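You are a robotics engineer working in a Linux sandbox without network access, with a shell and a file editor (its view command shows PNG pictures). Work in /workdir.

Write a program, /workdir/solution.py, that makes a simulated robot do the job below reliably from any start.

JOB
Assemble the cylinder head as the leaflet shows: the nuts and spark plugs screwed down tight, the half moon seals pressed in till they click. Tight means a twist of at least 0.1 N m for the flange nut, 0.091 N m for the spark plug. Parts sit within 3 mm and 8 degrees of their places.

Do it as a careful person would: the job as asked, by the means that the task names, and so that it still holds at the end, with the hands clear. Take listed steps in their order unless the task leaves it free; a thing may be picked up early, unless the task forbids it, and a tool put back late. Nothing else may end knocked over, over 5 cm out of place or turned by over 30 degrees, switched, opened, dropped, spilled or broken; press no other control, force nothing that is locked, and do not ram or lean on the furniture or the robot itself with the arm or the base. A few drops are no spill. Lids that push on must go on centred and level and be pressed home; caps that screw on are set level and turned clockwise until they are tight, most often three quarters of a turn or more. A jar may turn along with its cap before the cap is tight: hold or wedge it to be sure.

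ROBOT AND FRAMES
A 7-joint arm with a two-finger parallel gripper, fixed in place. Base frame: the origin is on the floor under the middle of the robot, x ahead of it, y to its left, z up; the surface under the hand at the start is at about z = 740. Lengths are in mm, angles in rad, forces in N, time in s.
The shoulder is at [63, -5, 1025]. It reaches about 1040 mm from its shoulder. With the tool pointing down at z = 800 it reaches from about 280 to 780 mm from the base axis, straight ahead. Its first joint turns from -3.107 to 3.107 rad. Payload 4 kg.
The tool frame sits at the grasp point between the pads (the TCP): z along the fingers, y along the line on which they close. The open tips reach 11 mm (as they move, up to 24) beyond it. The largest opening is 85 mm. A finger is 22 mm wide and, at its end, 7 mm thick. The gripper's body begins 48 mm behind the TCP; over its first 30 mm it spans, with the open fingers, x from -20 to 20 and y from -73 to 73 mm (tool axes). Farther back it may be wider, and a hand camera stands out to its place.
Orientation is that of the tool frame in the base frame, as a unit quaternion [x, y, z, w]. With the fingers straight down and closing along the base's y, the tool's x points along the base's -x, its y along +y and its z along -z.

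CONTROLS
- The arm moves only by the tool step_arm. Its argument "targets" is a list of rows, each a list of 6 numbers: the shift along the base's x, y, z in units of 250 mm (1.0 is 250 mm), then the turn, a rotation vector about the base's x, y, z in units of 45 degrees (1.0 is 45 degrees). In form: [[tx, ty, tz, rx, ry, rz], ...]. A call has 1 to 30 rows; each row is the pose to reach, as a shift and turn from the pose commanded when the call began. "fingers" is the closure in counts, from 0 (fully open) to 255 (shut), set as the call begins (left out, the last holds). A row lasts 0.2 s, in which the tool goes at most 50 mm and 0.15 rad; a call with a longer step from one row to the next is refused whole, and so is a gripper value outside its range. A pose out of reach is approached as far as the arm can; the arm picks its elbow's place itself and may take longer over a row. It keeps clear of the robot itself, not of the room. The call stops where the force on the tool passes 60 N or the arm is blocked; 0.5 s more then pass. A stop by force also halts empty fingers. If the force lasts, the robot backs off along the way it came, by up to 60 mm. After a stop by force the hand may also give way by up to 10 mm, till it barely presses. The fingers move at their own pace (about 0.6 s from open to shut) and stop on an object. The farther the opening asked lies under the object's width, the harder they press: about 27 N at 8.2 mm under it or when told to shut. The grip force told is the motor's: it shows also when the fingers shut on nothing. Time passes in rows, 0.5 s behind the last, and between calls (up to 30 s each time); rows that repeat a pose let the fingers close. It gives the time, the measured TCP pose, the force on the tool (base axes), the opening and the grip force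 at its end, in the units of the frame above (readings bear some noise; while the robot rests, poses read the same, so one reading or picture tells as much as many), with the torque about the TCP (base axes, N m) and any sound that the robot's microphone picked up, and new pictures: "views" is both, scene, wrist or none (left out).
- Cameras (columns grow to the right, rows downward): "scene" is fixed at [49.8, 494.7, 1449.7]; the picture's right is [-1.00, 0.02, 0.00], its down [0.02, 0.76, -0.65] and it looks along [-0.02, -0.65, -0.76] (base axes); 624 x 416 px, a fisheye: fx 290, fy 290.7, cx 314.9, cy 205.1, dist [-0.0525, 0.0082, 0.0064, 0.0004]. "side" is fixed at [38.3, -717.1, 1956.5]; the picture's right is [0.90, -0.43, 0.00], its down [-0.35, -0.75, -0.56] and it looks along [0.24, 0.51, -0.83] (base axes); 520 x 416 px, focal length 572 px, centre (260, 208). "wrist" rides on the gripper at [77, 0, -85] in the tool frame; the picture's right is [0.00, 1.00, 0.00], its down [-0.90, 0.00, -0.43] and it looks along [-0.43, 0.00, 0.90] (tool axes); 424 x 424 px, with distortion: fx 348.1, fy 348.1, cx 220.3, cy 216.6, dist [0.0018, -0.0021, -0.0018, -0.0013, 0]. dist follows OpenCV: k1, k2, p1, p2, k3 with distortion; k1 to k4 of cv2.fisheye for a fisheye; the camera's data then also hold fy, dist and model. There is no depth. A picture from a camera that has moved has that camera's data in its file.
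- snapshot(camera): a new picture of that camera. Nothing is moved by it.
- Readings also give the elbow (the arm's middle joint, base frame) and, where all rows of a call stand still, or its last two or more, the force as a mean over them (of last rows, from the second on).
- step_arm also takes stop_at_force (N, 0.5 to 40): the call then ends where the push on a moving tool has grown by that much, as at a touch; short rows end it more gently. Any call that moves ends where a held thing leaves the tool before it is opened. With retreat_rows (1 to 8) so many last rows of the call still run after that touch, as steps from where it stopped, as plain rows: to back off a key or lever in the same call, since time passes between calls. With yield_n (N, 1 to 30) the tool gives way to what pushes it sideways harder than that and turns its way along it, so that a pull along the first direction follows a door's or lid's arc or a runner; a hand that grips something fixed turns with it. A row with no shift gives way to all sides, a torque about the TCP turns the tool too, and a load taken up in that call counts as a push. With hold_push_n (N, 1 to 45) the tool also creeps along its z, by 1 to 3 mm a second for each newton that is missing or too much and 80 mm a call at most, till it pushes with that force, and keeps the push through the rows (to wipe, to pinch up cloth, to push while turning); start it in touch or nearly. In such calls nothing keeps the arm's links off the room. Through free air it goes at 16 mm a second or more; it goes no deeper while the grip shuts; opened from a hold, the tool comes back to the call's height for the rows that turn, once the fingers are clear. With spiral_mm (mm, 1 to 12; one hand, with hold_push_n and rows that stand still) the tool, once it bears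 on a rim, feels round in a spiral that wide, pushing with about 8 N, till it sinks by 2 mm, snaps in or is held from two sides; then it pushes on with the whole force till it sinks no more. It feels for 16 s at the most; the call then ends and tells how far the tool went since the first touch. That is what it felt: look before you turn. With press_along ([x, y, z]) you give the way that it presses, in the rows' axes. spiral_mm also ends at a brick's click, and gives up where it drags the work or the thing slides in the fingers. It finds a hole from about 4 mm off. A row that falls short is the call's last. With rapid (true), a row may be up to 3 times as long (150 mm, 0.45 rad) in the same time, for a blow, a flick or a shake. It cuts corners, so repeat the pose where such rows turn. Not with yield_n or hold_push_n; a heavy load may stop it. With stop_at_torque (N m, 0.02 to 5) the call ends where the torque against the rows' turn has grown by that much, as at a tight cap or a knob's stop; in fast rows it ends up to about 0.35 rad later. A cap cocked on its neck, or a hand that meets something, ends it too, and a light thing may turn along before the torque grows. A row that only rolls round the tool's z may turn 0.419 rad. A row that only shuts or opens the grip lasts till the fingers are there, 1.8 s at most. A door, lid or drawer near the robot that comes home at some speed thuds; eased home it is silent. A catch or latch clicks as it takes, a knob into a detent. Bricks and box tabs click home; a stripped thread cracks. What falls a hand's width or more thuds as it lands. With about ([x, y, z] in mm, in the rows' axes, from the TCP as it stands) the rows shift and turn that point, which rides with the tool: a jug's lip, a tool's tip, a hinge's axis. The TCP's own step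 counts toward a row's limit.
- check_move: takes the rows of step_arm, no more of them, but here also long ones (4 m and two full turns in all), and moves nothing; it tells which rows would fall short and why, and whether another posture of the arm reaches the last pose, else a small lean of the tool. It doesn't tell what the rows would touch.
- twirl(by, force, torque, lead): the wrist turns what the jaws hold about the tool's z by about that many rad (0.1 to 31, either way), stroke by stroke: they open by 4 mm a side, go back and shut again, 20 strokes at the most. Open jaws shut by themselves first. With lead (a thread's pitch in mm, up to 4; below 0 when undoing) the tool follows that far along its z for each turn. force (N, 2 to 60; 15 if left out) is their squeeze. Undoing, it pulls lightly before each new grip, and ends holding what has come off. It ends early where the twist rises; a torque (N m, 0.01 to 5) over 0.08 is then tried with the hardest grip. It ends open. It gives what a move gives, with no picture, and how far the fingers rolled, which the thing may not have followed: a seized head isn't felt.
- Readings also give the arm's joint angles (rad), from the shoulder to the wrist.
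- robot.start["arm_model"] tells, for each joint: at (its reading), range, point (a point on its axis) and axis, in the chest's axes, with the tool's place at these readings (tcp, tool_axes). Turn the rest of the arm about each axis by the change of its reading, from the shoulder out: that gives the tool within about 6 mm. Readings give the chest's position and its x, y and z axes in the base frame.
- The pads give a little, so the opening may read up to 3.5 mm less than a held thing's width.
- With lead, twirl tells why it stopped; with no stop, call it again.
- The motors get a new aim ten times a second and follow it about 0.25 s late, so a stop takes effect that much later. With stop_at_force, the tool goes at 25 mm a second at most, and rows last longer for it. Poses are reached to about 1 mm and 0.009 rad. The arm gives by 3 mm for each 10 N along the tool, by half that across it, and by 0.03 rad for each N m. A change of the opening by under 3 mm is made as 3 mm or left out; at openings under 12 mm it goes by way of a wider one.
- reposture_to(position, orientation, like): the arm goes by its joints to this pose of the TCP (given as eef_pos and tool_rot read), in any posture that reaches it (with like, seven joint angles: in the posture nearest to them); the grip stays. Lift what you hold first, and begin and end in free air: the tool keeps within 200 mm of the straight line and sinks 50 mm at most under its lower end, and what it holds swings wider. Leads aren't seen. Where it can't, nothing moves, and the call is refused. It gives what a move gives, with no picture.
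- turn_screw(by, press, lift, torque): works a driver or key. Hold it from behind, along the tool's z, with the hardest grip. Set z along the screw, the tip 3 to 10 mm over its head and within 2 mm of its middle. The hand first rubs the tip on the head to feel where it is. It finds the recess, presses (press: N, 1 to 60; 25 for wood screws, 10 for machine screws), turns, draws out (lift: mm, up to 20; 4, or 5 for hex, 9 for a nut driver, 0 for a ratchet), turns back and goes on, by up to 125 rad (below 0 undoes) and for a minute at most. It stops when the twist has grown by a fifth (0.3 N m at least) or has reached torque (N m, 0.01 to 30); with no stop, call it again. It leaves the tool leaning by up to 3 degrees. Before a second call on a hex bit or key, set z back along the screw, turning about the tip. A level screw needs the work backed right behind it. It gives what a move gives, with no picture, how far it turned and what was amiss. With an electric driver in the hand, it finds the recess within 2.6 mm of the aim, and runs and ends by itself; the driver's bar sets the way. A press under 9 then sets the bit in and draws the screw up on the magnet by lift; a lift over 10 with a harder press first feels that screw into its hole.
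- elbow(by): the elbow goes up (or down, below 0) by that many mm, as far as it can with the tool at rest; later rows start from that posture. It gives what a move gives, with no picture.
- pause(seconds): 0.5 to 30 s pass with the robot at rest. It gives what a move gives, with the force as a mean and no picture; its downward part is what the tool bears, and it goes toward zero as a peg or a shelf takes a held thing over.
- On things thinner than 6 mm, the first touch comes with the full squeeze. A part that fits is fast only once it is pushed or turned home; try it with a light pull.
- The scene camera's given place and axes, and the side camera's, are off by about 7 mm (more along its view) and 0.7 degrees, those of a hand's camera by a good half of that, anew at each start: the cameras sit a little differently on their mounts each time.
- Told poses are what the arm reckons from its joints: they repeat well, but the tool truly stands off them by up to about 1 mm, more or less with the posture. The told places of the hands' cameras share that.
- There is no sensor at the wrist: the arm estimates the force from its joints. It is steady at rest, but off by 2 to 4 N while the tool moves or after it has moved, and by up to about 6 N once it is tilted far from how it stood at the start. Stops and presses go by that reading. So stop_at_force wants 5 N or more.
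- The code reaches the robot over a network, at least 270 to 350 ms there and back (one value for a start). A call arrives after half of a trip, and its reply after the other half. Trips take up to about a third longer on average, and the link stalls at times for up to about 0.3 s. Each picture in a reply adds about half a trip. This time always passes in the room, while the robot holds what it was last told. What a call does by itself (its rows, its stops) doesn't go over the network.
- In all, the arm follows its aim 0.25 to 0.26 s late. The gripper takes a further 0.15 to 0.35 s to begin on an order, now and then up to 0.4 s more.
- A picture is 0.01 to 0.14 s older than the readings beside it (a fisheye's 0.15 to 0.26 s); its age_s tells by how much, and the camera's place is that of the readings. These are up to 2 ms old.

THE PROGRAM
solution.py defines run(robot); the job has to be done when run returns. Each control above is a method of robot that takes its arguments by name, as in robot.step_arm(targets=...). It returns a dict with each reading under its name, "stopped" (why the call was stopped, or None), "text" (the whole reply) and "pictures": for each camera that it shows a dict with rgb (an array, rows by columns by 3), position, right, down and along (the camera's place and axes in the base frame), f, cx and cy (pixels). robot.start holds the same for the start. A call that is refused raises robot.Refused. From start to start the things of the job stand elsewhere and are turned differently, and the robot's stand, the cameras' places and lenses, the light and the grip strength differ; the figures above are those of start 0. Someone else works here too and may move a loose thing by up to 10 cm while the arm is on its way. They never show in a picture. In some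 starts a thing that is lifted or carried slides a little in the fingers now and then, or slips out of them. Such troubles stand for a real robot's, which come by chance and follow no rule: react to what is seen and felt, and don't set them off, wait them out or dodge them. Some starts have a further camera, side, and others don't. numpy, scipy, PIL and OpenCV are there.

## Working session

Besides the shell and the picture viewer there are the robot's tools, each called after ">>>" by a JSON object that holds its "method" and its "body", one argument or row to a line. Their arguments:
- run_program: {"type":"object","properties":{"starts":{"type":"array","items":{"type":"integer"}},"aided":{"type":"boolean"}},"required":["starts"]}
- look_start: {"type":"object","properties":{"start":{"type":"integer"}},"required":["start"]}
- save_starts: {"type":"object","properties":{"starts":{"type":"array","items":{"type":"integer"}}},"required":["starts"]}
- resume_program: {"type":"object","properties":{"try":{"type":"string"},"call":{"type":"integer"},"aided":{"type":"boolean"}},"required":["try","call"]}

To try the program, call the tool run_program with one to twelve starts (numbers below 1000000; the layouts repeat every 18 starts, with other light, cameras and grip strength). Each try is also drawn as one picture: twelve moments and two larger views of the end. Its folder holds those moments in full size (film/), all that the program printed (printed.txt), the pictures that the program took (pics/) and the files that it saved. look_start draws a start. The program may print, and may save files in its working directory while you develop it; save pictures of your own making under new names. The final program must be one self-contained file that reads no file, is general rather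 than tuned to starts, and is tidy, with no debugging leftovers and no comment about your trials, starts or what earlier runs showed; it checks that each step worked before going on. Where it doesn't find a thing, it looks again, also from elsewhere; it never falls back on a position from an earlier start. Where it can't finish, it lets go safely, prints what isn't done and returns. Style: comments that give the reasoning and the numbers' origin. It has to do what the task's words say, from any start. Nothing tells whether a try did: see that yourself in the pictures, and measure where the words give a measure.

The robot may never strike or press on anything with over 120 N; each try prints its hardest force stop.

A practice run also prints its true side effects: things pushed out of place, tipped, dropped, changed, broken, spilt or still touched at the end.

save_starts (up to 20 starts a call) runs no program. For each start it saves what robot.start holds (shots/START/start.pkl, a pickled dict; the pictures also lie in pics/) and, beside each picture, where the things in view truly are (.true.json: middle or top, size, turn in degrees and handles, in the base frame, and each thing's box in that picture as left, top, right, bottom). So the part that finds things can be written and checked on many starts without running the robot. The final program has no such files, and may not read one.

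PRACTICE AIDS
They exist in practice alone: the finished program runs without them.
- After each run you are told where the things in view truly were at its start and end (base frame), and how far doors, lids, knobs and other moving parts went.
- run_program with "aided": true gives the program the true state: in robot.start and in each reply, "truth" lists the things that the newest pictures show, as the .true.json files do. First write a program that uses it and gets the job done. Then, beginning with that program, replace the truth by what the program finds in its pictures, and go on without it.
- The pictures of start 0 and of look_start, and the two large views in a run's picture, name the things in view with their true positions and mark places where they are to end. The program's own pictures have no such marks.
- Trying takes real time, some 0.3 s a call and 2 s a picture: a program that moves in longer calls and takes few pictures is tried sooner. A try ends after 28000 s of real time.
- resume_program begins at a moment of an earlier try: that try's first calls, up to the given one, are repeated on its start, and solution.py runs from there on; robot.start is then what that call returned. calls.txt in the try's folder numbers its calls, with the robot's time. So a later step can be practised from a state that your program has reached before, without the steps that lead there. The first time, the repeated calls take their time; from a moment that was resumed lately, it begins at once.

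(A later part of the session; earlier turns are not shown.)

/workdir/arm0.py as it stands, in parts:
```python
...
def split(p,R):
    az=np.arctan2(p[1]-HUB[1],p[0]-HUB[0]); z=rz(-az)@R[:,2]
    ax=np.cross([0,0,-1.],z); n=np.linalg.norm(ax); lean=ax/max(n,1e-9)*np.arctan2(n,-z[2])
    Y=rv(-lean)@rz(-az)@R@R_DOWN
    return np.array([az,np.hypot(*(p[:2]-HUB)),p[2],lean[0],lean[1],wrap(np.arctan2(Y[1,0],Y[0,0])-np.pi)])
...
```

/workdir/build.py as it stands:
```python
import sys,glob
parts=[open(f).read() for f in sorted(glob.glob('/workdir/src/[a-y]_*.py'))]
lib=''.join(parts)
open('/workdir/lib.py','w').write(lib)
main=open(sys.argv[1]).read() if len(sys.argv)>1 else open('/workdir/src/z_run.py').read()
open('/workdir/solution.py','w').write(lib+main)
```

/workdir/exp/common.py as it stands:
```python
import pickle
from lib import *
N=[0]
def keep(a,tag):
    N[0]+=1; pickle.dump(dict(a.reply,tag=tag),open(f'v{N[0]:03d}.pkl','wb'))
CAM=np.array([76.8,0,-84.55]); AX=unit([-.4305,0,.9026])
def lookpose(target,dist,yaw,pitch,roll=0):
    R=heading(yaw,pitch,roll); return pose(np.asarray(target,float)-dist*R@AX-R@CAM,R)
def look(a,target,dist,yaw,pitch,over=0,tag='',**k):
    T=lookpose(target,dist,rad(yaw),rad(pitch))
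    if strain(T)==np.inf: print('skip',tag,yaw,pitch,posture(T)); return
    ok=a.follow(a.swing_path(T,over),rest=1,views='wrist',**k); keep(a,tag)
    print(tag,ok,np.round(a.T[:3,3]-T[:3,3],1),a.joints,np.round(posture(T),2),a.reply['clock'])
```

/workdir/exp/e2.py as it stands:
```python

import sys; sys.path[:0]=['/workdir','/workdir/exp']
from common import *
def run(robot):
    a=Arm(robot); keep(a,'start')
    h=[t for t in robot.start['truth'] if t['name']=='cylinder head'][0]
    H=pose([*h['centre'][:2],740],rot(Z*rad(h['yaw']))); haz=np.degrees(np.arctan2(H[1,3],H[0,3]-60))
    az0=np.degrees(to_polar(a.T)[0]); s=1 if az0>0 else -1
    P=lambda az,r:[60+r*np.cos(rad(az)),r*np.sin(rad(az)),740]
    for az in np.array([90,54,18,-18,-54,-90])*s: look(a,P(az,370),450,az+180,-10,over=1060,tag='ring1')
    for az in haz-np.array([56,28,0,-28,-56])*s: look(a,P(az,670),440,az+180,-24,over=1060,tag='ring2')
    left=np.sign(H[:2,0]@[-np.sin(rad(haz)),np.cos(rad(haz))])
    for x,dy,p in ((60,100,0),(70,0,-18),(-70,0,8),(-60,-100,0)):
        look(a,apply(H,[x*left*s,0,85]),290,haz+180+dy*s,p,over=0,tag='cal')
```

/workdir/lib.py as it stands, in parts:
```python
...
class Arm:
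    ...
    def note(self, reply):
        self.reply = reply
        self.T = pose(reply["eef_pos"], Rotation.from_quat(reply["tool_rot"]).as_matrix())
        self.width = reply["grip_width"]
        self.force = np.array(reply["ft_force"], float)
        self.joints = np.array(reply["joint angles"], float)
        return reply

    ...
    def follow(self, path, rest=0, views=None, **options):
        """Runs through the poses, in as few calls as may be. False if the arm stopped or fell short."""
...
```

>>> {"method": "run_program", "body": {
  "starts": [0,1,2,3,4,5,6,7,8],
  "aided": true
}}

```text
start 0: the program ran to its end; ended at 45 s after 15 calls; force stops 0; side effects: none; picture: runs/006_start0/film.png
truly, at the start (base frame, mm): cylinder head middle [389.0, 34.0, 803.0], turned 97.0 degrees; bucket tappet middle [406.0, 336.0, 761.0], turned -175.0 degrees; bucket tappet middle [404.0, 292.0, 761.0], turned -95.0 degrees; bucket tappet middle [475.0, 357.0, 761.0], turned -95.0 degrees; bucket tappet middle [451.0, 296.0, 761.0], turned 65.0 degrees; camshaft middle [450.0, -235.0, 781.0], turned 0.0 degrees; cam bearing cap middle [284.0, -329.0, 749.0], turned 0.0 degrees; cam bearing cap middle [532.0, -311.0, 758.0], turned -112.0 degrees; flange nut middle [456.0, -331.0, 754.0], turned -54.0 degrees; flange nut middle [577.0, -358.0, 754.0], turned -117.0 degrees; flange nut middle [374.0, -426.0, 745.0], turned -72.0 degrees; flange nut middle [541.0, -83.0, 745.0], turned 86.0 degrees; spark plug middle [335.0, 369.0, 782.0], turned -95.0 degrees; spark plug middle [329.0, 299.0, 782.0], turned -95.0 degrees; half moon seal middle [524.0, 219.0, 748.0], turned -94.0 degrees; half moon seal middle [581.0, 113.0, 749.0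], turned 129.0 degrees
truly, at the end (base frame, mm): cylinder head middle [389.0, 34.0, 803.0], turned 97.0 degrees; bucket tappet middle [406.0, 336.0, 761.0], turned -175.0 degrees; bucket tappet middle [404.0, 292.0, 761.0], turned -95.0 degrees; bucket tappet middle [475.0, 357.0, 761.0], turned -95.0 degrees; bucket tappet middle [451.0, 296.0, 761.0], turned 65.0 degrees; camshaft middle [450.0, -235.0, 781.0], turned 0.0 degrees; cam bearing cap middle [284.0, -329.0, 749.0], turned 0.0 degrees; cam bearing cap middle [532.0, -311.0, 758.0], turned -112.0 degrees; flange nut middle [456.0, -331.0, 754.0], turned -54.0 degrees; flange nut middle [577.0, -358.0, 754.0], turned -117.0 degrees; flange nut middle [374.0, -426.0, 745.0], turned -72.0 degrees; flange nut middle [541.0, -83.0, 745.0], turned 86.0 degrees; spark plug middle [335.0, 369.0, 782.0], turned -95.0 degrees; spark plug middle [329.0, 299.0, 782.0], turned -95.0 degrees; half moon seal middle [524.0, 219.0, 748.0], turned -94.0 degrees; half moon seal middle [581.0, 113.0, 749.0], turned 129.0 degrees
ring1 True [-0.  -0.2  0.3] [ 1.796  0.155  0.274  1.606 -0.056  1.213  0.054] [ 1.57  0.16  0.    1.6   0.    1.21 -0.  ] 3.6
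ring1 True [-0.  -0.6 -0.7] [ 1.415  0.162  0.571  1.62  -0.106  1.21   0.117] [ 0.94  0.16  0.    1.6   0.    1.21 -0.  ] 6.2
ring1 True [0.  0.  0.9] [ 0.995  0.192  0.845  1.613 -0.182  1.234  0.183] [ 0.31  0.16  0.    1.6   0.    1.21 -0.  ] 8.8
ring1 True [-0.5  0.5 -0.4] [ 0.541  0.229  1.075  1.627 -0.239  1.237  0.251] [-0.31  0.16  0.    1.6   0.    1.21 -0.  ] 11.4
ring1 True [-0.6 -0.2 -0.2] [ 0.019  0.286  1.279  1.632 -0.347  1.267  0.363] [-0.94  0.16  0.    1.6  -0.    1.21  0.  ] 14.0
ring1 True [ 0.6 -0.   0.4] [-0.557  0.344  1.396  1.627 -0.41   1.3    0.421] [-1.57  0.16  0.    1.6   0.    1.21 -0.  ] 16.6
ring2 True [ 1.   0.1 -0.3] [-0.361  0.646  1.018  1.197 -0.707  1.182  0.44 ] [-0.87  0.52  0.    1.17  0.    1.03 -0.  ] 20.1
ring2 True [-0.8  0.4 -0.3] [ 0.094  0.62   0.935  1.196 -0.644  1.161  0.403] [-0.39  0.52  0.    1.17 -0.    1.03  0.  ] 22.9
ring2 True [-0.1  0.   0.3] [ 0.532  0.595  0.826  1.185 -0.565  1.138  0.353] [ 0.1   0.52  0.    1.17  0.    1.03 -0.  ] 25.7
ring2 True [ 0.5 -0.1  0. ] [ 0.972  0.567  0.71   1.192 -0.483  1.1    0.309] [ 0.59  0.52  0.    1.17 -0.    1.03  0.  ] 28.6
ring2 True [-0.8 -0.3  0.1] [ 1.408  0.548  0.606  1.19  -0.41   1.082  0.26 ] [ 1.08  0.52  0.    1.17 -0.    1.03  0.  ] 31.4
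cal True [ 0.3 -0.5 -0.2] [ 0.923  0.131  0.576  1.887 -0.08   1.148  1.532] [0.43 0.13 0.   1.87 0.   1.14 1.42] 34.9
cal True [0.2 1.  0.6] [ 0.979 -0.143  0.506  2.155  0.243  0.827 -0.501] [ 0.4  -0.11  0.    2.14  0.13  0.81 -0.38] 38.9
cal True [-0.1 -1.1 -1. ] [ 0.403  0.44   0.686  1.567 -0.229  1.37   0.417] [-0.05  0.39  0.    1.55  0.02  1.34  0.15] 41.3
cal True [ 0.4  0.6 -0. ] [ 0.791  0.227  1.229  1.895 -0.234  1.176 -1.122] [-0.22  0.13  0.    1.87  0.    1.14 -1.43] 45.1

start 1: the program ran to its end; ended at 47 s after 15 calls; force stops 0; side effects: none; picture: runs/006_start1/film.png
truly, at the start (base frame, mm): cylinder head middle [542.0, -174.0, 803.0], turned -71.0 degrees; bucket tappet middle [534.0, 120.0, 761.0], turned -21.0 degrees; bucket tappet middle [515.0, 75.0, 761.0], turned -90.0 degrees; bucket tappet middle [580.0, 145.0, 761.0], turned -90.0 degrees; bucket tappet middle [580.0, 75.0, 761.0], turned -90.0 degrees; camshaft middle [550.0, -435.0, 781.0], turned 0.0 degrees; cam bearing cap middle [426.0, -555.0, 758.0], turned 161.0 degrees; cam bearing cap middle [693.0, -523.0, 756.0], turned -47.0 degrees; flange nut middle [590.0, -529.0, 754.0], turned 135.0 degrees; flange nut middle [386.0, -341.0, 745.0], turned -3.0 degrees; flange nut middle [470.0, -601.0, 747.0], turned -14.0 degrees; flange nut middle [505.0, -663.0, 745.0], turned -143.0 degrees; spark plug middle [440.0, 145.0, 782.0], turned -90.0 degrees; spark plug middle [440.0, 75.0, 782.0], turned -90.0 degrees; half moon seal middle [382.0, 57.0, 749.0], turned 11.0 degrees; half moon seal middle [634.0, 98.0, 758.0], turned 31.0 degrees
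truly, at the end (base frame, mm): cylinder head middle [542.0, -174.0, 803.0], turned -71.0 degrees; bucket tappet middle [534.0, 120.0, 761.0], turned -21.0 degrees; bucket tappet middle [515.0, 75.0, 761.0], turned -90.0 degrees; bucket tappet middle [580.0, 145.0, 761.0], turned -90.0 degrees; bucket tappet middle [580.0, 75.0, 761.0], turned -90.0 degrees; camshaft middle [550.0, -435.0, 781.0], turned 0.0 degrees; cam bearing cap middle [426.0, -555.0, 758.0], turned 161.0 degrees; cam bearing cap middle [693.0, -523.0, 756.0], turned -47.0 degrees; flange nut middle [590.0, -529.0, 754.0], turned 135.0 degrees; flange nut middle [386.0, -341.0, 745.0], turned -3.0 degrees; flange nut middle [470.0, -601.0, 747.0], turned -14.0 degrees; flange nut middle [505.0, -663.0, 745.0], turned -143.0 degrees; spark plug middle [440.0, 145.0, 782.0], turned -90.0 degrees; spark plug middle [440.0, 75.0, 782.0], turned -90.0 degrees; half moon seal middle [382.0, 57.0, 749.0], turned 11.0 degrees; half moon seal middle [634.0, 98.0, 758.0], turned 31.0 degrees
ring1 True [-0.4 -0.2  0.2] [-1.457  0.159  0.138  1.599 -0.023  1.213  0.026] [-1.57  0.16  0.    1.6   0.    1.21 -0.  ] 3.3
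ring1 True [ 0.1  0.5 -0.6] [-1.107  0.168 -0.194  1.595  0.04   1.208 -0.033] [-0.94  0.16  0.    1.6  -0.    1.21  0.  ] 6.0
ring1 True [ 0.   0.4 -0. ] [-0.686  0.183 -0.442  1.592  0.089  1.206 -0.079] [-0.31  0.16  0.    1.6   0.    1.21 -0.  ] 8.6
ring1 True [-0.2 -0.7  0.2] [-0.26   0.227 -0.719  1.574  0.183  1.232 -0.171] [ 0.31  0.16  0.    1.6   0.    1.21 -0.  ] 11.3
ring1 True [-0.7  0.2  0.2] [ 0.202  0.274 -0.96   1.576  0.269  1.239 -0.244] [ 0.94  0.16  0.    1.6   0.    1.21 -0.  ] 13.9
ring1 True [ 1.  -0.5  0.6] [ 0.716  0.335 -1.155  1.578  0.365  1.26  -0.34 ] [ 1.57  0.16  0.    1.6   0.    1.21 -0.  ] 16.6
ring2 True [ 0.4 -0.2 -0.6] [ 0.246  0.62  -0.749  1.155  0.536  1.108 -0.323] [ 0.63  0.52  0.    1.17  0.    1.03 -0.  ] 21.0
ring2 True [-0.4  0.   0. ] [-0.202  0.597 -0.663  1.159  0.475  1.091 -0.288] [ 0.14  0.52  0.    1.17  0.    1.03 -0.  ] 24.1
ring2 True [ 0.  -0.1  0.1] [-0.625  0.574 -0.527  1.148  0.368  1.082 -0.23 ] [-0.35  0.52  0.    1.17 -0.    1.03  0.  ] 26.9
ring2 True [-0.   0.3  0. ] [-1.068  0.552 -0.428  1.164  0.295  1.054 -0.182] [-0.84  0.52  0.    1.17  0.    1.03 -0.  ] 29.9
ring2 True [-0.2  0.2 -0.1] [-1.484  0.534 -0.284  1.166  0.188  1.044 -0.113] [-1.32  0.52  0.    1.17  0.    1.03 -0.  ] 33.0
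cal True [-0.2  0.5  0.2] [-0.609  0.62  -0.171  1.141  0.101  1.389 -1.648] [-0.52  0.61  0.    1.15  0.    1.38 -1.57] 36.9
cal True [ 0.2 -0.2  0.1] [-0.867  0.463 -0.606  1.524  0.321  0.929 -0.147] [-0.47  0.39  0.    1.54 -0.05  0.9   0.14] 41.0
cal True [ 0.1 -0.3 -0.7] [-0.489  0.773 -0.55   0.983  0.33   1.604 -0.309] [-0.25  0.71  0.    1.   -0.01  1.57 -0.09] 43.0
cal True [-0.3  0.   0.4] [-0.742  0.642 -1.052  1.428  0.559  1.386  1.082] [-0.15  0.43  0.    1.45 -0.    1.26  1.55] 46.8

start 2: the program ran to its end; ended at 46 s after 15 calls; force stops 0; side effects: none; picture: runs/006_start2/film.png
truly, at the start (base frame, mm): cylinder head middle [470.0, 350.0, 803.0], turned -83.0 degrees; bucket tappet middle [227.0, 559.0, 761.0], turned 41.0 degrees; bucket tappet middle [276.0, 523.0, 761.0], turned -45.0 degrees; bucket tappet middle [272.0, 619.0, 761.0], turned -45.0 degrees; bucket tappet middle [322.0, 569.0, 761.0], turned -45.0 degrees; camshaft middle [661.0, 187.0, 781.0], turned 45.0 degrees; cam bearing cap middle [738.0, -53.0, 749.0], turned 104.0 degrees; cam bearing cap middle [728.0, 46.0, 758.0], turned -73.0 degrees; flange nut middle [682.0, 119.0, 754.0], turned 134.0 degrees; flange nut middle [597.0, 13.0, 745.0], turned -170.0 degrees; flange nut middle [754.0, 204.0, 754.0], turned -124.0 degrees; flange nut middle [797.0, 3.0, 745.0], turned 76.0 degrees; spark plug middle [173.0, 520.0, 782.0], turned -45.0 degrees; spark plug middle [223.0, 470.0, 782.0], turned -45.0 degrees; half moon seal middle [169.0, 650.0, 749.0], turned 151.0 degrees; half moon seal middle [356.0, 741.0, 749.0], turned 175.0 degrees
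truly, at the end (base frame, mm): cylinder head middle [470.0, 350.0, 803.0], turned -83.0 degrees; bucket tappet middle [227.0, 559.0, 761.0], turned 41.0 degrees; bucket tappet middle [276.0, 523.0, 761.0], turned -45.0 degrees; bucket tappet middle [272.0, 619.0, 761.0], turned -45.0 degrees; bucket tappet middle [322.0, 569.0, 761.0], turned -45.0 degrees; camshaft middle [661.0, 187.0, 781.0], turned 45.0 degrees; cam bearing cap middle [738.0, -53.0, 749.0], turned 104.0 degrees; cam bearing cap middle [728.0, 46.0, 758.0], turned -73.0 degrees; flange nut middle [682.0, 119.0, 754.0], turned 134.0 degrees; flange nut middle [597.0, 13.0, 745.0], turned -170.0 degrees; flange nut middle [754.0, 204.0, 754.0], turned -124.0 degrees; flange nut middle [797.0, 3.0, 745.0], turned 76.0 degrees; spark plug middle [173.0, 520.0, 782.0], turned -45.0 degrees; spark plug middle [223.0, 470.0, 782.0], turned -45.0 degrees; half moon seal middle [169.0, 650.0, 749.0], turned 151.0 degrees; half moon seal middle [356.0, 741.0, 749.0], turned 175.0 degrees
ring1 True [ 0.1 -0.7 -0.7] [ 1.623  0.155  0.065  1.606 -0.009  1.204  0.012] [ 1.57  0.16  0.    1.6   0.    1.21 -0.  ] 3.3
ring1 True [-0.1 -0.1  0.2] [ 1.257  0.159  0.38   1.606 -0.075  1.216  0.079] [ 0.94  0.16  0.    1.6   0.    1.21 -0.  ] 5.9
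ring1 True [ 0.4  0.2 -0. ] [ 0.874  0.178  0.684  1.611 -0.138  1.223  0.141] [ 0.31  0.16  0.    1.6   0.    1.21 -0.  ] 8.4
ring1 True [-0.2  0.2  0.1] [ 0.447  0.199  0.949  1.627 -0.209  1.227  0.218] [-0.31  0.16  0.    1.6   0.    1.21 -0.  ] 11.0
ring1 True [-1.   0.1  0.3] [-0.016  0.26   1.201  1.627 -0.297  1.257  0.314] [-0.94  0.16  0.    1.6  -0.    1.21  0.  ] 13.6
ring1 True [ 0.9 -0.3 -0.4] [-0.585  0.314  1.332  1.627 -0.377  1.285  0.391] [-1.57  0.16  0.    1.6   0.    1.21 -0.  ] 16.2
ring2 True [0.1 0.7 0.3] [ 0.18   0.595  0.853  1.203 -0.579  1.124  0.361] [-0.27  0.52  0.    1.17 -0.    1.03  0.  ] 21.5
ring2 True [-0.6  0.3 -0.3] [ 0.614  0.572  0.744  1.194 -0.504  1.107  0.323] [ 0.22  0.52  0.    1.17  0.    1.03 -0.  ] 24.3
ring2 True [ 0.3 -0.8  0.3] [ 1.044  0.553  0.627  1.189 -0.421  1.086  0.271] [ 0.71  0.52  0.    1.17 -0.    1.03 -0.  ] 27.0
ring2 True [-0.1  0.3  0.2] [ 1.463  0.534  0.49   1.189 -0.333  1.061  0.213] [ 1.2   0.52  0.    1.17 -0.    1.03  0.  ] 29.9
ring2 True [-0.3 -0.2 -0.4] [ 1.686  0.518  0.009  1.166 -0.01   1.042  0.009] [ 1.68  0.52  0.    1.17  0.    1.03 -0.  ] 32.7
cal True [0.5 0.1 0.2] [ 0.813  0.674 -0.126  1.038  0.077  1.431  1.527] [0.88 0.67 0.   1.04 0.   1.43 1.57] 36.5
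cal True [-0.5  0.4 -0.4] [ 1.009  0.447  0.279  1.466 -0.124  0.939 -0.005] [ 0.83  0.44  0.    1.46  0.05  0.93 -0.15] 40.4
cal True [ 0.6 -0.5  0.6] [ 0.707  0.806  0.264  0.824 -0.164  1.663  0.194] [0.61 0.81 0.   0.81 0.01 1.66 0.09] 42.4
cal True [-0.3  0.4 -0.1] [ 0.913  0.562  0.693  1.342 -0.354  1.367 -1.267] [ 0.51  0.5   0.    1.33  0.    1.31 -1.55] 46.2

start 3: the program ran to its end; ended at 47 s after 15 calls; force stops 0; side effects: none; picture: runs/006_start3/film.png
truly, at the start (base frame, mm): cylinder head middle [410.0, -17.0, 803.0], turned -92.0 degrees; bucket tappet middle [405.0, 330.0, 761.0], turned 56.0 degrees; bucket tappet middle [415.0, 260.0, 761.0], turned -92.0 degrees; bucket tappet middle [481.0, 329.0, 761.0], turned -92.0 degrees; bucket tappet middle [468.0, 286.0, 761.0], turned -102.0 degrees; camshaft middle [450.0, -235.0, 781.0], turned 0.0 degrees; cam bearing cap middle [409.0, -447.0, 749.0], turned 140.0 degrees; cam bearing cap middle [396.0, -332.0, 758.0], turned -99.0 degrees; flange nut middle [495.0, -307.0, 754.0], turned 150.0 degrees; flange nut middle [543.0, 66.0, 745.0], turned -79.0 degrees; flange nut middle [338.0, -370.0, 754.0], turned -40.0 degrees; flange nut middle [533.0, -463.0, 745.0], turned -12.0 degrees; spark plug middle [342.0, 332.0, 782.0], turned -92.0 degrees; spark plug middle [340.0, 262.0, 782.0], turned -92.0 degrees; half moon seal middle [422.0, 199.0, 750.0], turned -178.0 degrees; half moon seal middle [275.0, 236.0, 749.0], turned 38.0 degrees
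truly, at the end (base frame, mm): cylinder head middle [410.0, -17.0, 803.0], turned -92.0 degrees; bucket tappet middle [405.0, 330.0, 761.0], turned 56.0 degrees; bucket tappet middle [415.0, 260.0, 761.0], turned -92.0 degrees; bucket tappet middle [481.0, 329.0, 761.0], turned -92.0 degrees; bucket tappet middle [468.0, 286.0, 761.0], turned -102.0 degrees; camshaft middle [450.0, -235.0, 781.0], turned 0.0 degrees; cam bearing cap middle [409.0, -447.0, 749.0], turned 140.0 degrees; cam bearing cap middle [396.0, -332.0, 758.0], turned -99.0 degrees; flange nut middle [495.0, -307.0, 754.0], turned 150.0 degrees; flange nut middle [543.0, 66.0, 745.0], turned -79.0 degrees; flange nut middle [338.0, -370.0, 754.0], turned -40.0 degrees; flange nut middle [533.0, -463.0, 745.0], turned -12.0 degrees; spark plug middle [342.0, 332.0, 782.0], turned -92.0 degrees; spark plug middle [340.0, 262.0, 782.0], turned -92.0 degrees; half moon seal middle [422.0, 199.0, 750.0], turned -178.0 degrees; half moon seal middle [275.0, 236.0, 749.0], turned 38.0 degrees
ring1 True [ 0.5 -0.2 -0.1] [ 1.524  0.159 -0.049  1.599  0.007  1.208 -0.005] [ 1.57  0.16  0.    1.6   0.    1.21 -0.  ] 3.6
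ring1 True [-0.3 -0.6  0.2] [ 1.171  0.152  0.276  1.613 -0.051  1.206  0.052] [ 0.94  0.16  0.    1.6   0.    1.21 -0.  ] 6.4
ring1 True [ 0.4  0.3 -0.1] [ 0.799  0.169  0.592  1.611 -0.119  1.22   0.124] [ 0.31  0.16  0.    1.6   0.    1.21 -0.  ] 9.0
ring1 True [-0.4 -0.   0.2] [ 0.398  0.19   0.878  1.625 -0.182  1.223  0.192] [-0.31  0.16  0.    1.6   0.    1.21 -0.  ] 11.8
ring1 True [-0.9  0.1 -0.4] [-0.07   0.237  1.115  1.627 -0.264  1.246  0.276] [-0.94  0.16  0.    1.6  -0.    1.21  0.  ] 14.6
ring1 True [ 0.3  0.3 -0.4] [-0.595  0.286  1.281  1.632 -0.333  1.262  0.347] [-1.57  0.16  0.    1.6   0.    1.21 -0.  ] 17.2
ring2 True [0.9 0.  0.5] [-0.546  0.627  0.944  1.187 -0.656  1.171  0.401] [-1.03  0.52  0.    1.17 -0.    1.03  0.  ] 20.6
ring2 True [-0.1  0.8  0.4] [-0.087  0.6    0.859  1.194 -0.585  1.138  0.367] [-0.54  0.52  0.    1.17  0.    1.03 -0.  ] 23.6
ring2 True [-0.7 -0.7 -0.9] [ 0.344  0.576  0.747  1.192 -0.513  1.114  0.326] [-0.05  0.52  0.    1.17 -0.    1.03  0.  ] 26.7
ring2 True [0.4 0.3 0.5] [ 0.785  0.555  0.635  1.19  -0.422  1.084  0.267] [ 0.44  0.52  0.    1.17  0.    1.03 -0.  ] 29.5
ring2 True [-0.2 -0.6  0.2] [ 1.196  0.534  0.494  1.187 -0.34   1.068  0.227] [ 0.93  0.52  0.    1.17 -0.    1.03  0.  ] 32.5
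cal True [0.  0.7 0.2] [ 0.654  0.171  0.469  1.834 -0.08   1.155  1.536] [0.26 0.17 0.   1.82 0.   1.15 1.44] 36.2
cal True [-0.4 -0.7 -0.6] [ 0.7   -0.086  0.443  2.121  0.18   0.799 -0.405] [ 0.23 -0.06  0.    2.1   0.12  0.8  -0.35] 40.3
cal True [ 0.9 -0.  -0.3] [ 0.208  0.476  0.635  1.497 -0.234  1.393  0.398] [-0.2   0.43  0.    1.49  0.02  1.36  0.14] 42.7
cal True [-0.3  0.1  0.2] [ 0.555  0.272  1.15   1.845 -0.267  1.196 -1.119] [-0.35  0.17  0.    1.82  0.    1.15 -1.44] 46.6

start 4: the program ran to its end; ended at 48 s after 15 calls; force stops 0; side effects: none; picture: runs/006_start4/film.png
truly, at the start (base frame, mm): cylinder head middle [410.0, -382.0, 803.0], turned 64.0 degrees; bucket tappet middle [600.0, -146.0, 761.0], turned -71.0 degrees; bucket tappet middle [555.0, -161.0, 761.0], turned -141.0 degrees; bucket tappet middle [647.0, -193.0, 761.0], turned 86.0 degrees; bucket tappet middle [595.0, -212.0, 761.0], turned -141.0 degrees; camshaft middle [223.0, -555.0, 781.0], turned -45.0 degrees; cam bearing cap middle [131.0, -407.0, 749.0], turned 161.0 degrees; cam bearing cap middle [-33.0, -604.0, 749.0], turned -147.0 degrees; flange nut middle [129.0, -607.0, 754.0], turned -30.0 degrees; flange nut middle [257.0, -687.0, 754.0], turned -1.0 degrees; flange nut middle [245.0, -790.0, 745.0], turned 83.0 degrees; flange nut middle [40.0, -709.0, 745.0], turned 69.0 degrees; spark plug middle [562.0, -59.0, 782.0], turned -141.0 degrees; spark plug middle [508.0, -103.0, 782.0], turned -141.0 degrees; half moon seal middle [458.0, -79.0, 749.0], turned -139.0 degrees; half moon seal middle [750.0, -193.0, 750.0], turned 153.0 degrees
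truly, at the end (base frame, mm): cylinder head middle [410.0, -382.0, 803.0], turned 64.0 degrees; bucket tappet middle [600.0, -146.0, 761.0], turned -71.0 degrees; bucket tappet middle [555.0, -161.0, 761.0], turned -141.0 degrees; bucket tappet middle [647.0, -193.0, 761.0], turned 86.0 degrees; bucket tappet middle [595.0, -212.0, 761.0], turned -141.0 degrees; camshaft middle [223.0, -555.0, 781.0], turned -45.0 degrees; cam bearing cap middle [131.0, -407.0, 749.0], turned 161.0 degrees; cam bearing cap middle [-33.0, -604.0, 749.0], turned -147.0 degrees; flange nut middle [129.0, -607.0, 754.0], turned -30.0 degrees; flange nut middle [257.0, -687.0, 754.0], turned -1.0 degrees; flange nut middle [245.0, -790.0, 745.0], turned 83.0 degrees; flange nut middle [40.0, -709.0, 745.0], turned 69.0 degrees; spark plug middle [562.0, -59.0, 782.0], turned -141.0 degrees; spark plug middle [508.0, -103.0, 782.0], turned -141.0 degrees; half moon seal middle [458.0, -79.0, 749.0], turned -139.0 degrees; half moon seal middle [750.0, -193.0, 750.0], turned 153.0 degrees
ring1 True [ 0.1  0.2 -0.4] [-1.676  0.164 -0.122  1.595  0.026  1.211 -0.019] [-1.57  0.16  0.    1.6   0.    1.21 -0.  ] 3.5
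ring1 True [0.1 0.  0.1] [-1.339  0.188 -0.476  1.585  0.101  1.213 -0.094] [-0.94  0.16  0.    1.6  -0.    1.21  0.  ] 6.3
ring1 True [0.2 0.4 0.5] [-0.904  0.227 -0.74   1.578  0.187  1.225 -0.173] [-0.31  0.16  0.    1.6   0.    1.21 -0.  ] 8.9
ring1 True [-0.7 -0.3 -0.1] [-0.428  0.265 -0.951  1.585  0.262  1.229 -0.243] [ 0.31  0.16  0.    1.6   0.    1.21 -0.  ] 11.4
ring1 True [ 0.3 -0.  -0. ] [ 0.101  0.34  -1.145  1.571  0.368  1.269 -0.335] [ 0.94  0.16  0.    1.6   0.    1.21 -0.  ] 14.2
ring1 True [-0.1  0.3 -0.7] [ 0.682  0.389 -1.26   1.576  0.443  1.288 -0.412] [ 1.57  0.16  0.    1.6   0.    1.21 -0.  ] 16.8
ring2 True [ 0.3 -0.7  0.3] [-0.25   0.632 -0.787  1.147  0.564  1.126 -0.337] [ 0.15  0.52  0.    1.17  0.    1.03 -0.  ] 22.4
ring2 True [-0.4 -0.5  0.6] [-0.695  0.604 -0.691  1.154  0.497  1.103 -0.3  ] [-0.34  0.52  0.    1.17 -0.    1.03  0.  ] 25.2
ring2 True [-0.   0.5 -0.7] [-1.129  0.574 -0.56   1.164  0.387  1.068 -0.237] [-0.83  0.52  0.    1.17 -0.    1.03  0.  ] 28.0
ring2 True [0.1 0.1 0.2] [-1.571  0.564 -0.469  1.152  0.325  1.07  -0.202] [-1.32  0.52  0.    1.17  0.    1.03 -0.  ] 30.8
ring2 True [-0.   0.3  0.1] [-1.998  0.539 -0.346  1.168  0.234  1.044 -0.141] [-1.81  0.52  0.    1.17  0.    1.03 -0.  ] 33.7
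cal True [ 0.9  0.  -0.3] [-1.121  0.604 -0.183  1.169  0.105  1.382 -1.627] [-1.02  0.59  0.    1.18 -0.    1.37 -1.55] 37.3
cal True [-0.7 -0.3  0.6] [-1.426  0.45  -0.668  1.559  0.34   0.923 -0.145] [-0.98  0.37  0.    1.58 -0.06  0.89  0.18] 41.2
cal True [ 0.5  0.1 -0.6] [-0.922  0.845 -0.548  0.84   0.356  1.674 -0.305] [-0.72  0.79  0.    0.86 -0.01  1.64 -0.11] 43.4
cal True [-0.3 -0.2  0.3] [-1.15   0.679 -0.998  1.335  0.562  1.422  1.098] [-0.62  0.48  0.    1.36 -0.    1.29  1.54] 47.2

start 5: the program ran to its end; ended at 46 s after 15 calls; force stops 0; side effects: none; picture: runs/006_start5/film.png
truly, at the start (base frame, mm): cylinder head middle [358.0, -60.0, 803.0], turned -97.0 degrees; bucket tappet middle [365.0, 245.0, 761.0], turned -90.0 degrees; bucket tappet middle [370.0, 191.0, 761.0], turned 26.0 degrees; bucket tappet middle [430.0, 245.0, 761.0], turned -90.0 degrees; bucket tappet middle [430.0, 175.0, 761.0], turned -90.0 degrees; camshaft middle [400.0, -335.0, 781.0], turned 0.0 degrees; cam bearing cap middle [290.0, -569.0, 749.0], turned 7.0 degrees; cam bearing cap middle [494.0, -424.0, 758.0], turned -30.0 degrees; flange nut middle [435.0, -431.0, 754.0], turned 78.0 degrees; flange nut middle [512.0, -175.0, 745.0], turned -156.0 degrees; flange nut middle [553.0, -512.0, 745.0], turned -66.0 degrees; flange nut middle [407.0, -550.0, 745.0], turned -136.0 degrees; spark plug middle [290.0, 245.0, 782.0], turned -90.0 degrees; spark plug middle [290.0, 175.0, 782.0], turned -90.0 degrees; half moon seal middle [216.0, 234.0, 749.0], turned 180.0 degrees; half moon seal middle [570.0, 148.0, 749.0], turned -15.0 degrees
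truly, at the end (base frame, mm): cylinder head middle [358.0, -60.0, 803.0], turned -97.0 degrees; bucket tappet middle [365.0, 245.0, 761.0], turned -90.0 degrees; bucket tappet middle [370.0, 191.0, 761.0], turned 26.0 degrees; bucket tappet middle [430.0, 245.0, 761.0], turned -90.0 degrees; bucket tappet middle [430.0, 175.0, 761.0], turned -90.0 degrees; camshaft middle [400.0, -335.0, 781.0], turned 0.0 degrees; cam bearing cap middle [290.0, -569.0, 749.0], turned 7.0 degrees; cam bearing cap middle [494.0, -424.0, 758.0], turned -30.0 degrees; flange nut middle [435.0, -431.0, 754.0], turned 78.0 degrees; flange nut middle [512.0, -175.0, 745.0], turned -156.0 degrees; flange nut middle [553.0, -512.0, 745.0], turned -66.0 degrees; flange nut middle [407.0, -550.0, 745.0], turned -136.0 degrees; spark plug middle [290.0, 245.0, 782.0], turned -90.0 degrees; spark plug middle [290.0, 175.0, 782.0], turned -90.0 degrees; half moon seal middle [216.0, 234.0, 749.0], turned 180.0 degrees; half moon seal middle [570.0, 148.0, 749.0], turned -15.0 degrees
ring1 True [-0.1  0.   0.3] [ 2.107  0.171  0.648  1.613 -0.122  1.22   0.126] [ 1.57  0.16  0.    1.6   0.    1.21 -0.  ] 3.6
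ring1 True [ 0.6 -0.5 -0.7] [ 1.662  0.192  0.894  1.627 -0.192  1.222  0.204] [ 0.94  0.16  0.    1.6   0.    1.21 -0.  ] 6.3
ring1 True [-0.3  0.  -0. ] [ 1.206  0.25   1.145  1.623 -0.276  1.253  0.288] [ 0.31  0.16  0.    1.6   0.    1.21 -0.  ] 9.0
ring1 True [0.  0.4 0.1] [ 0.668  0.305  1.321  1.628 -0.368  1.279  0.377] [-0.31  0.16  0.    1.6   0.    1.21 -0.  ] 11.7
ring1 True [-0.3 -0.1  0.1] [ 0.086  0.347  1.415  1.63  -0.414  1.299  0.429] [-0.94  0.16  0.    1.6  -0.    1.21  0.  ] 14.4
ring1 True [-0.1 -0.1  0.3] [-0.541  0.389  1.478  1.627 -0.476  1.332  0.489] [-1.57  0.16  0.    1.6   0.    1.21 -0.  ] 17.1
ring2 True [ 0.8  0.1 -0.3] [-0.625  0.689  1.141  1.194 -0.808  1.237  0.487] [-1.18  0.52  0.    1.17 -0.    1.03  0.  ] 20.1
ring2 True [-0.3  0.7 -0.2] [-0.152  0.658  1.075  1.208 -0.752  1.196  0.471] [-0.69  0.52  0.    1.17  0.    1.03 -0.  ] 23.2
ring2 True [-0.3 -0.8  0.4] [ 0.304  0.635  0.997  1.199 -0.691  1.175  0.424] [-0.2   0.52  0.    1.17  0.    1.03 -0.  ] 26.3
ring2 True [-0.4  0.9 -0.3] [ 0.747  0.606  0.881  1.194 -0.604  1.143  0.38 ] [ 0.29  0.52  0.    1.17  0.    1.03 -0.  ] 29.1
ring2 True [-0.2 -0.4 -0.2] [ 1.185  0.581  0.773  1.19  -0.531  1.121  0.335] [ 0.78  0.52  0.    1.17 -0.    1.03  0.  ] 32.0
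cal True [ 0.4  0.  -0.1] [ 0.866  0.054  0.763  1.969 -0.042  1.131  1.456] [0.15 0.06 0.   1.95 0.   1.13 1.39] 35.7
cal True [-0.  -0.6  0.8] [ 0.716 -0.23   0.468  2.213  0.3    0.866 -0.597] [ 0.15 -0.19  0.    2.2   0.14  0.83 -0.43] 39.7
cal True [ 0.4 -0.2 -0.6] [ 0.155  0.389  0.733  1.649 -0.213  1.333  0.422] [-0.36  0.34  0.    1.63  0.02  1.31  0.16] 42.2
cal True [-0.3  0.5  0.2] [ 0.555  0.136  1.244  1.951 -0.141  1.155 -1.201] [-0.54  0.08  0.    1.93  0.    1.13 -1.4 ] 46.1

start 6: the program ran to its end; ended at 49 s after 15 calls; force stops 0; side effects: none; picture: runs/006_start6/film.png
truly, at the start (base frame, mm): cylinder head middle [486.0, 321.0, 803.0], turned -45.0 degrees; bucket tappet middle [191.0, 537.0, 761.0], turned -45.0 degrees; bucket tappet middle [221.0, 504.0, 761.0], turned -145.0 degrees; bucket tappet middle [237.0, 583.0, 761.0], turned -45.0 degrees; bucket tappet middle [278.0, 548.0, 761.0], turned 56.0 degrees; camshaft middle [626.0, 152.0, 781.0], turned 45.0 degrees; cam bearing cap middle [837.0, 119.0, 754.0], turned -126.0 degrees; cam bearing cap middle [791.0, 160.0, 758.0], turned 137.0 degrees; flange nut middle [629.0, 82.0, 754.0], turned -54.0 degrees; flange nut middle [599.0, -56.0, 745.0], turned -34.0 degrees; flange nut middle [469.0, 55.0, 745.0], turned -19.0 degrees; flange nut middle [752.0, 81.0, 754.0], turned -2.0 degrees; spark plug middle [138.0, 484.0, 782.0], turned -45.0 degrees; spark plug middle [187.0, 435.0, 782.0], turned -45.0 degrees; half moon seal middle [338.0, 717.0, 749.0], turned 164.0 degrees; half moon seal middle [150.0, 383.0, 749.0], turned 64.0 degrees
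truly, at the end (base frame, mm): cylinder head middle [486.0, 321.0, 803.0], turned -45.0 degrees; bucket tappet middle [191.0, 537.0, 761.0], turned -45.0 degrees; bucket tappet middle [221.0, 504.0, 761.0], turned -145.0 degrees; bucket tappet middle [237.0, 583.0, 761.0], turned -45.0 degrees; bucket tappet middle [278.0, 548.0, 761.0], turned 56.0 degrees; camshaft middle [626.0, 152.0, 781.0], turned 45.0 degrees; cam bearing cap middle [837.0, 119.0, 754.0], turned -126.0 degrees; cam bearing cap middle [791.0, 160.0, 758.0], turned 137.0 degrees; flange nut middle [629.0, 82.0, 754.0], turned -54.0 degrees; flange nut middle [469.0, 55.0, 745.0], turned -19.0 degrees; flange nut middle [752.0, 81.0, 754.0], turned -2.0 degrees; spark plug middle [138.0, 484.0, 782.0], turned -45.0 degrees; spark plug middle [187.0, 435.0, 782.0], turned -45.0 degrees; half moon seal middle [338.0, 717.0, 749.0], turned 164.0 degrees; half moon seal middle [150.0, 383.0, 749.0], turned 64.0 degrees; camshaft board middle [665.0, 113.0, 760.0], turned -45.0 degrees
ring1 True [-0.2 -0.5  0.8] [ 0.972  0.229 -0.749  1.578  0.187  1.227 -0.173] [ 1.57  0.16  0.    1.6   0.    1.21 -0.  ] 4.9
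ring1 True [ 0.7 -0.5 -0.7] [ 0.546  0.19  -0.476  1.587  0.103  1.213 -0.093] [ 0.94  0.16  0.    1.6   0.    1.21 -0.  ] 7.5
ring1 True [-0.9  0.3  0.5] [ 0.157  0.162 -0.188  1.599  0.04   1.204 -0.035] [ 0.31  0.16  0.    1.6   0.    1.21 -0.  ] 10.3
ring1 True [-0.1  0.5 -0.4] [-0.225  0.157  0.112  1.604 -0.024  1.21   0.024] [-0.31  0.16  0.    1.6   0.    1.21 -0.  ] 13.0
ring1 True [-0.4 -0.2 -0.4] [-0.602  0.161  0.41   1.609 -0.077  1.213  0.086] [-0.94  0.16  0.    1.6  -0.    1.21  0.  ] 15.6
ring1 True [ 0.3  1.1 -0. ] [-0.991  0.171  0.703  1.62  -0.138  1.218  0.147] [-1.57  0.16  0.    1.6   0.    1.21 -0.  ] 18.2
ring2 True [ 1.  -0.1  0.1] [-0.222  0.518  0.204  1.173 -0.141  1.044  0.093] [-0.33  0.52  0.    1.17 -0.    1.03  0.  ] 23.4
ring2 True [-0.3 -0.2  0.6] [ 0.192  0.513  0.061  1.173 -0.033  1.037  0.017] [ 0.16  0.52  0.    1.17  0.    1.03 -0.  ] 26.4
ring2 True [-0.5  0.1 -0.2] [ 0.588  0.52  -0.094  1.169  0.056  1.037 -0.03 ] [ 0.65  0.52  0.    1.17  0.    1.03 -0.  ] 29.2
ring2 True [-0.  -0.1 -0.1] [ 1.002  0.531 -0.236  1.164  0.155  1.042 -0.094] [ 1.13  0.52  0.    1.17 -0.    1.03  0.  ] 32.2
ring2 True [-0.2 -0.6  0. ] [ 1.422  0.546 -0.368  1.161  0.255  1.054 -0.159] [ 1.62  0.52  0.    1.17  0.    1.03 -0.  ] 35.1
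cal True [ 0.7 -0.3 -0.1] [ 0.567  0.611 -0.517  1.23   0.291  1.374  1.333] [0.85 0.55 0.   1.25 0.   1.34 1.54] 38.7
cal True [-0.7  0.4 -0.1] [ 0.719  0.33  -0.122  1.637  0.127  0.871 -0.255] [ 0.81  0.33  0.    1.64  0.07  0.87 -0.2 ] 42.7
cal True [0.6 0.1 0.6] [ 0.518  0.988 -0.084  0.447  0.077  1.845  0.096] [0.54 0.98 0.   0.45 0.02 1.85 0.11] 45.1
cal True [ 0.2 -0.4 -0.4] [ 0.579  0.6    0.253  1.176 -0.145  1.386 -1.443] [ 0.45  0.59  0.    1.17  0.    1.37 -1.55] 49.1

start 7: the program ran to its end; ended at 49 s after 15 calls; force stops 0; side effects: none; picture: runs/006_start7/film.png
truly, at the start (base frame, mm): cylinder head middle [441.0, -119.0, 803.0], turned 97.0 degrees; bucket tappet middle [416.0, 196.0, 761.0], turned -89.0 degrees; bucket tappet middle [402.0, 138.0, 761.0], turned -171.0 degrees; bucket tappet middle [481.0, 196.0, 761.0], turned -89.0 degrees; bucket tappet middle [481.0, 126.0, 761.0], turned -89.0 degrees; camshaft middle [450.0, -385.0, 781.0], turned 0.0 degrees; cam bearing cap middle [588.0, -519.0, 758.0], turned 33.0 degrees; cam bearing cap middle [467.0, -583.0, 749.0], turned 63.0 degrees; flange nut middle [433.0, -456.0, 754.0], turned -77.0 degrees; flange nut middle [390.0, -630.0, 745.0], turned -159.0 degrees; flange nut middle [302.0, -582.0, 745.0], turned -156.0 degrees; flange nut middle [461.0, -497.0, 754.0], turned 140.0 degrees; spark plug middle [341.0, 195.0, 782.0], turned -89.0 degrees; spark plug middle [341.0, 125.0, 782.0], turned -89.0 degrees; half moon seal middle [601.0, 254.0, 749.0], turned -164.0 degrees; half moon seal middle [604.0, 112.0, 749.0], turned 33.0 degrees
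truly, at the end (base frame, mm): cylinder head middle [441.0, -119.0, 803.0], turned 97.0 degrees; bucket tappet middle [416.0, 196.0, 761.0], turned -89.0 degrees; bucket tappet middle [402.0, 138.0, 761.0], turned -171.0 degrees; bucket tappet middle [481.0, 196.0, 761.0], turned -89.0 degrees; bucket tappet middle [481.0, 126.0, 761.0], turned -89.0 degrees; camshaft middle [450.0, -385.0, 781.0], turned 0.0 degrees; cam bearing cap middle [588.0, -519.0, 758.0], turned 33.0 degrees; cam bearing cap middle [467.0, -583.0, 749.0], turned 63.0 degrees; flange nut middle [433.0, -456.0, 754.0], turned -77.0 degrees; flange nut middle [390.0, -630.0, 745.0], turned -159.0 degrees; flange nut middle [302.0, -582.0, 745.0], turned -156.0 degrees; flange nut middle [461.0, -497.0, 754.0], turned 140.0 degrees; spark plug middle [341.0, 195.0, 782.0], turned -89.0 degrees; spark plug middle [341.0, 125.0, 782.0], turned -89.0 degrees; half moon seal middle [601.0, 254.0, 749.0], turned -164.0 degrees; half moon seal middle [604.0, 112.0, 749.0], turned 33.0 degrees
ring1 True [-0.   0.1  0.4] [-2.368  0.307 -1.059  1.573  0.319  1.255 -0.291] [-1.57  0.16  0.    1.6   0.    1.21 -0.  ] 3.6
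ring1 True [ 0.4 -0.3 -0.2] [-1.803  0.363 -1.197  1.571  0.405  1.281 -0.37 ] [-0.94  0.16  0.    1.6  -0.    1.21  0.  ] 6.2
ring1 True [-1.   0.9 -0.3] [-1.22   0.405 -1.304  1.578  0.468  1.3   -0.435] [-0.31  0.16  0.    1.6   0.    1.21 -0.  ] 8.9
ring1 True [ 0.1 -0.6 -0. ] [-0.611  0.445 -1.363  1.571  0.511  1.323 -0.475] [ 0.31  0.16  0.    1.6   0.    1.21 -0.  ] 11.5
ring1 True [0.2 0.1 0.2] [ 0.017  0.475 -1.408  1.571  0.557  1.346 -0.513] [ 0.94  0.16  0.    1.6   0.    1.21 -0.  ] 14.2
ring1 True [-0.2 -0.4 -0. ] [ 0.646  0.492 -1.435  1.569  0.578  1.363 -0.536] [ 1.57  0.16  0.    1.6   0.    1.21 -0.  ] 16.8
ring2 True [-0.8  0.3  0.2] [ 0.171  0.73  -1.096  1.15   0.82   1.216 -0.475] [ 0.67  0.52  0.    1.17  0.    1.03 -0.  ] 21.6
ring2 True [ 1.4  0.4 -0.6] [-0.295  0.71  -1.033  1.145  0.773  1.196 -0.447] [ 0.19  0.52  0.    1.17 -0.    1.03  0.  ] 25.2
ring2 True [-0.5 -1.   0.2] [-0.773  0.686 -0.972  1.148  0.71   1.175 -0.415] [-0.3   0.52  0.    1.17 -0.    1.03  0.  ] 28.2
ring2 True [ 0.3 -0.5 -0.7] [-1.222  0.658 -0.883  1.15   0.654  1.15  -0.396] [-0.79  0.52  0.    1.17  0.    1.03 -0.  ] 31.2
ring2 True [-0.1  0.4  0.5] [-1.681  0.63  -0.792  1.154  0.572  1.122 -0.34 ] [-1.28  0.52  0.    1.17  0.    1.03 -0.  ] 34.2
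cal True [-0.1  0.7 -0.2] [-1.044  0.414 -0.716  1.593  0.278  1.239 -1.773] [-0.54  0.32  0.    1.61  0.    1.21 -1.5 ] 37.9
cal True [ 0.4 -0.  -0.1] [-1.511  0.358 -1.307  1.895  0.473  0.867 -0.283] [-0.5   0.11  0.    1.92 -0.08  0.8   0.24] 41.9
cal True [ 0.1 -0.8  1.6] [-0.735  0.688 -1.037  1.388  0.506  1.511 -0.595] [-0.17  0.47  0.    1.42 -0.02  1.39 -0.13] 44.7
cal True [-0.5 -0.4 -0.4] [-0.934  0.766 -1.627  1.735  0.771  1.489  0.653] [-0.03  0.22  0.    1.76  0.    1.17  1.47] 48.6

start 8: the program ran to its end; ended at 48 s after 15 calls; force stops 0; side effects: none; picture: runs/006_start8/film.png
truly, at the start (base frame, mm): cylinder head middle [370.0, 342.0, 803.0], turned -57.0 degrees; bucket tappet middle [146.0, 565.0, 761.0], turned -124.0 degrees; bucket tappet middle [205.0, 523.0, 761.0], turned -45.0 degrees; bucket tappet middle [202.0, 619.0, 761.0], turned -45.0 degrees; bucket tappet middle [231.0, 567.0, 761.0], turned 75.0 degrees; camshaft middle [590.0, 187.0, 781.0], turned 45.0 degrees; cam bearing cap middle [718.0, 87.0, 756.0], turned 18.0 degrees; cam bearing cap middle [683.0, -8.0, 749.0], turned 133.0 degrees; flange nut middle [651.0, 156.0, 754.0], turned -45.0 degrees; flange nut middle [784.0, 187.0, 754.0], turned 47.0 degrees; flange nut middle [463.0, 149.0, 745.0], turned 53.0 degrees; flange nut middle [752.0, 218.0, 754.0], turned -17.0 degrees; spark plug middle [103.0, 520.0, 782.0], turned -45.0 degrees; spark plug middle [152.0, 470.0, 782.0], turned -45.0 degrees; half moon seal middle [474.0, 445.0, 749.0], turned 32.0 degrees; half moon seal middle [27.0, 550.0, 749.0], turned -180.0 degrees
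truly, at the end (base frame, mm): cylinder head middle [370.0, 342.0, 803.0], turned -57.0 degrees; bucket tappet middle [146.0, 565.0, 761.0], turned -124.0 degrees; bucket tappet middle [205.0, 523.0, 761.0], turned -45.0 degrees; bucket tappet middle [202.0, 619.0, 761.0], turned -45.0 degrees; bucket tappet middle [231.0, 567.0, 761.0], turned 75.0 degrees; camshaft middle [590.0, 187.0, 781.0], turned 45.0 degrees; cam bearing cap middle [718.0, 87.0, 756.0], turned 18.0 degrees; cam bearing cap middle [683.0, -8.0, 749.0], turned 133.0 degrees; flange nut middle [651.0, 156.0, 754.0], turned -45.0 degrees; flange nut middle [784.0, 187.0, 754.0], turned 47.0 degrees; flange nut middle [463.0, 149.0, 745.0], turned 53.0 degrees; flange nut middle [752.0, 218.0, 754.0], turned -17.0 degrees; spark plug middle [103.0, 520.0, 782.0], turned -45.0 degrees; spark plug middle [152.0, 470.0, 782.0], turned -45.0 degrees; half moon seal middle [474.0, 445.0, 749.0], turned 32.0 degrees; half moon seal middle [27.0, 550.0, 749.0], turned -180.0 degrees
ring1 True [-0.3  0.2 -0. ] [1.583 0.157 0.016 1.6   0.    1.206 0.   ] [ 1.57  0.16  0.    1.6   0.    1.21 -0.  ] 3.3
ring1 True [ 1.  -0.8 -0.6] [ 1.206  0.159  0.325  1.606 -0.065  1.215  0.077] [ 0.94  0.16  0.    1.6   0.    1.21 -0.  ] 6.0
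ring1 True [-0.8 -0.3  0.7] [ 0.843  0.164  0.639  1.62  -0.124  1.213  0.126] [ 0.31  0.16  0.    1.6   0.    1.21 -0.  ] 8.6
ring1 True [ 0.   0.7 -0. ] [ 0.421  0.202  0.915  1.618 -0.201  1.234  0.206] [-0.31  0.16  0.    1.6   0.    1.21 -0.  ] 11.4
ring1 True [-0.   0.2  0.1] [-0.052  0.246  1.141  1.625 -0.274  1.251  0.291] [-0.94  0.16  0.    1.6  -0.    1.21  0.  ] 14.0
ring1 True [-0.5 -0.  -0.5] [-0.59   0.312  1.325  1.625 -0.37   1.283  0.38 ] [-1.57  0.16  0.    1.6   0.    1.21 -0.  ] 16.7
ring2 True [ 0.9  0.7 -0.1] [ 0.281  0.588  0.799  1.192 -0.541  1.117  0.34 ] [-0.14  0.52  0.    1.17  0.    1.03 -0.  ] 22.3
ring2 True [-0.  -0.9  0.4] [ 0.709  0.56   0.675  1.192 -0.456  1.094  0.29 ] [ 0.35  0.52  0.    1.17  0.    1.03 -0.  ] 25.2
ring2 True [-0.7  0.3  0. ] [ 1.133  0.543  0.553  1.189 -0.379  1.075  0.244] [ 0.83  0.52  0.    1.17  0.    1.03 -0.  ] 28.1
ring2 True [ 0.1 -0.4 -0.1] [ 1.543  0.525  0.403  1.185 -0.272  1.054  0.175] [ 1.32  0.52  0.    1.17  0.    1.03 -0.  ] 31.1
ring2 True [-0.3 -0.1  0. ] [ 1.693  0.529 -0.216  1.164  0.15   1.042 -0.091] [ 1.81  0.52  0.    1.17 -0.    1.03  0.  ] 33.9
cal True [ 0.5  0.1 -0.1] [ 0.841  0.473 -0.335  1.414  0.159  1.286  1.391] [1.06 0.44 0.   1.43 0.   1.27 1.52] 37.5
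cal True [ 0.6 -0.1 -0.3] [ 1.009  0.229  0.003  1.777  0.066  0.826 -0.213] [ 1.01  0.23  0.    1.78  0.07  0.83 -0.22] 41.6
cal True [-1.  -0.3  0.6] [ 0.75   0.646  0.072  1.117 -0.019  1.52   0.147] [0.71 0.65 0.   1.11 0.02 1.52 0.12] 43.6
cal True [0.4 1.  0.1] [ 0.935  0.396  0.494  1.545 -0.195  1.253 -1.316] [ 0.6   0.37  0.    1.54  0.    1.23 -1.51] 47.4
```

```bash
cd /workdir
python3 - <<'E'
s=open('exp/common.py').read()
s=s.replace("N=[0]","N=[0]\nimport builtins\ndef print(*a):\n    with open('log.txt','a') as f: builtins.print(*a,file=f)")
s=s.replace("    ok=a.follow(","    if abs(a.joints[2])>.5:\n        t=a.reply['clock']; P=a.T; a.note(a.robot.elbow(by=300)); print('elbow',a.reply['clock']-t,a.joints,np.round(a.T[:3,3]-P[:3,3],1),[l for l in a.reply['text'].split('\\n') if l.split(':')[0] not in a.reply])\n    ok=a.follow(")
open('exp/common.py','w').write(s)
E
python3 build.py exp/e2.py
```

```text
(no output)
```

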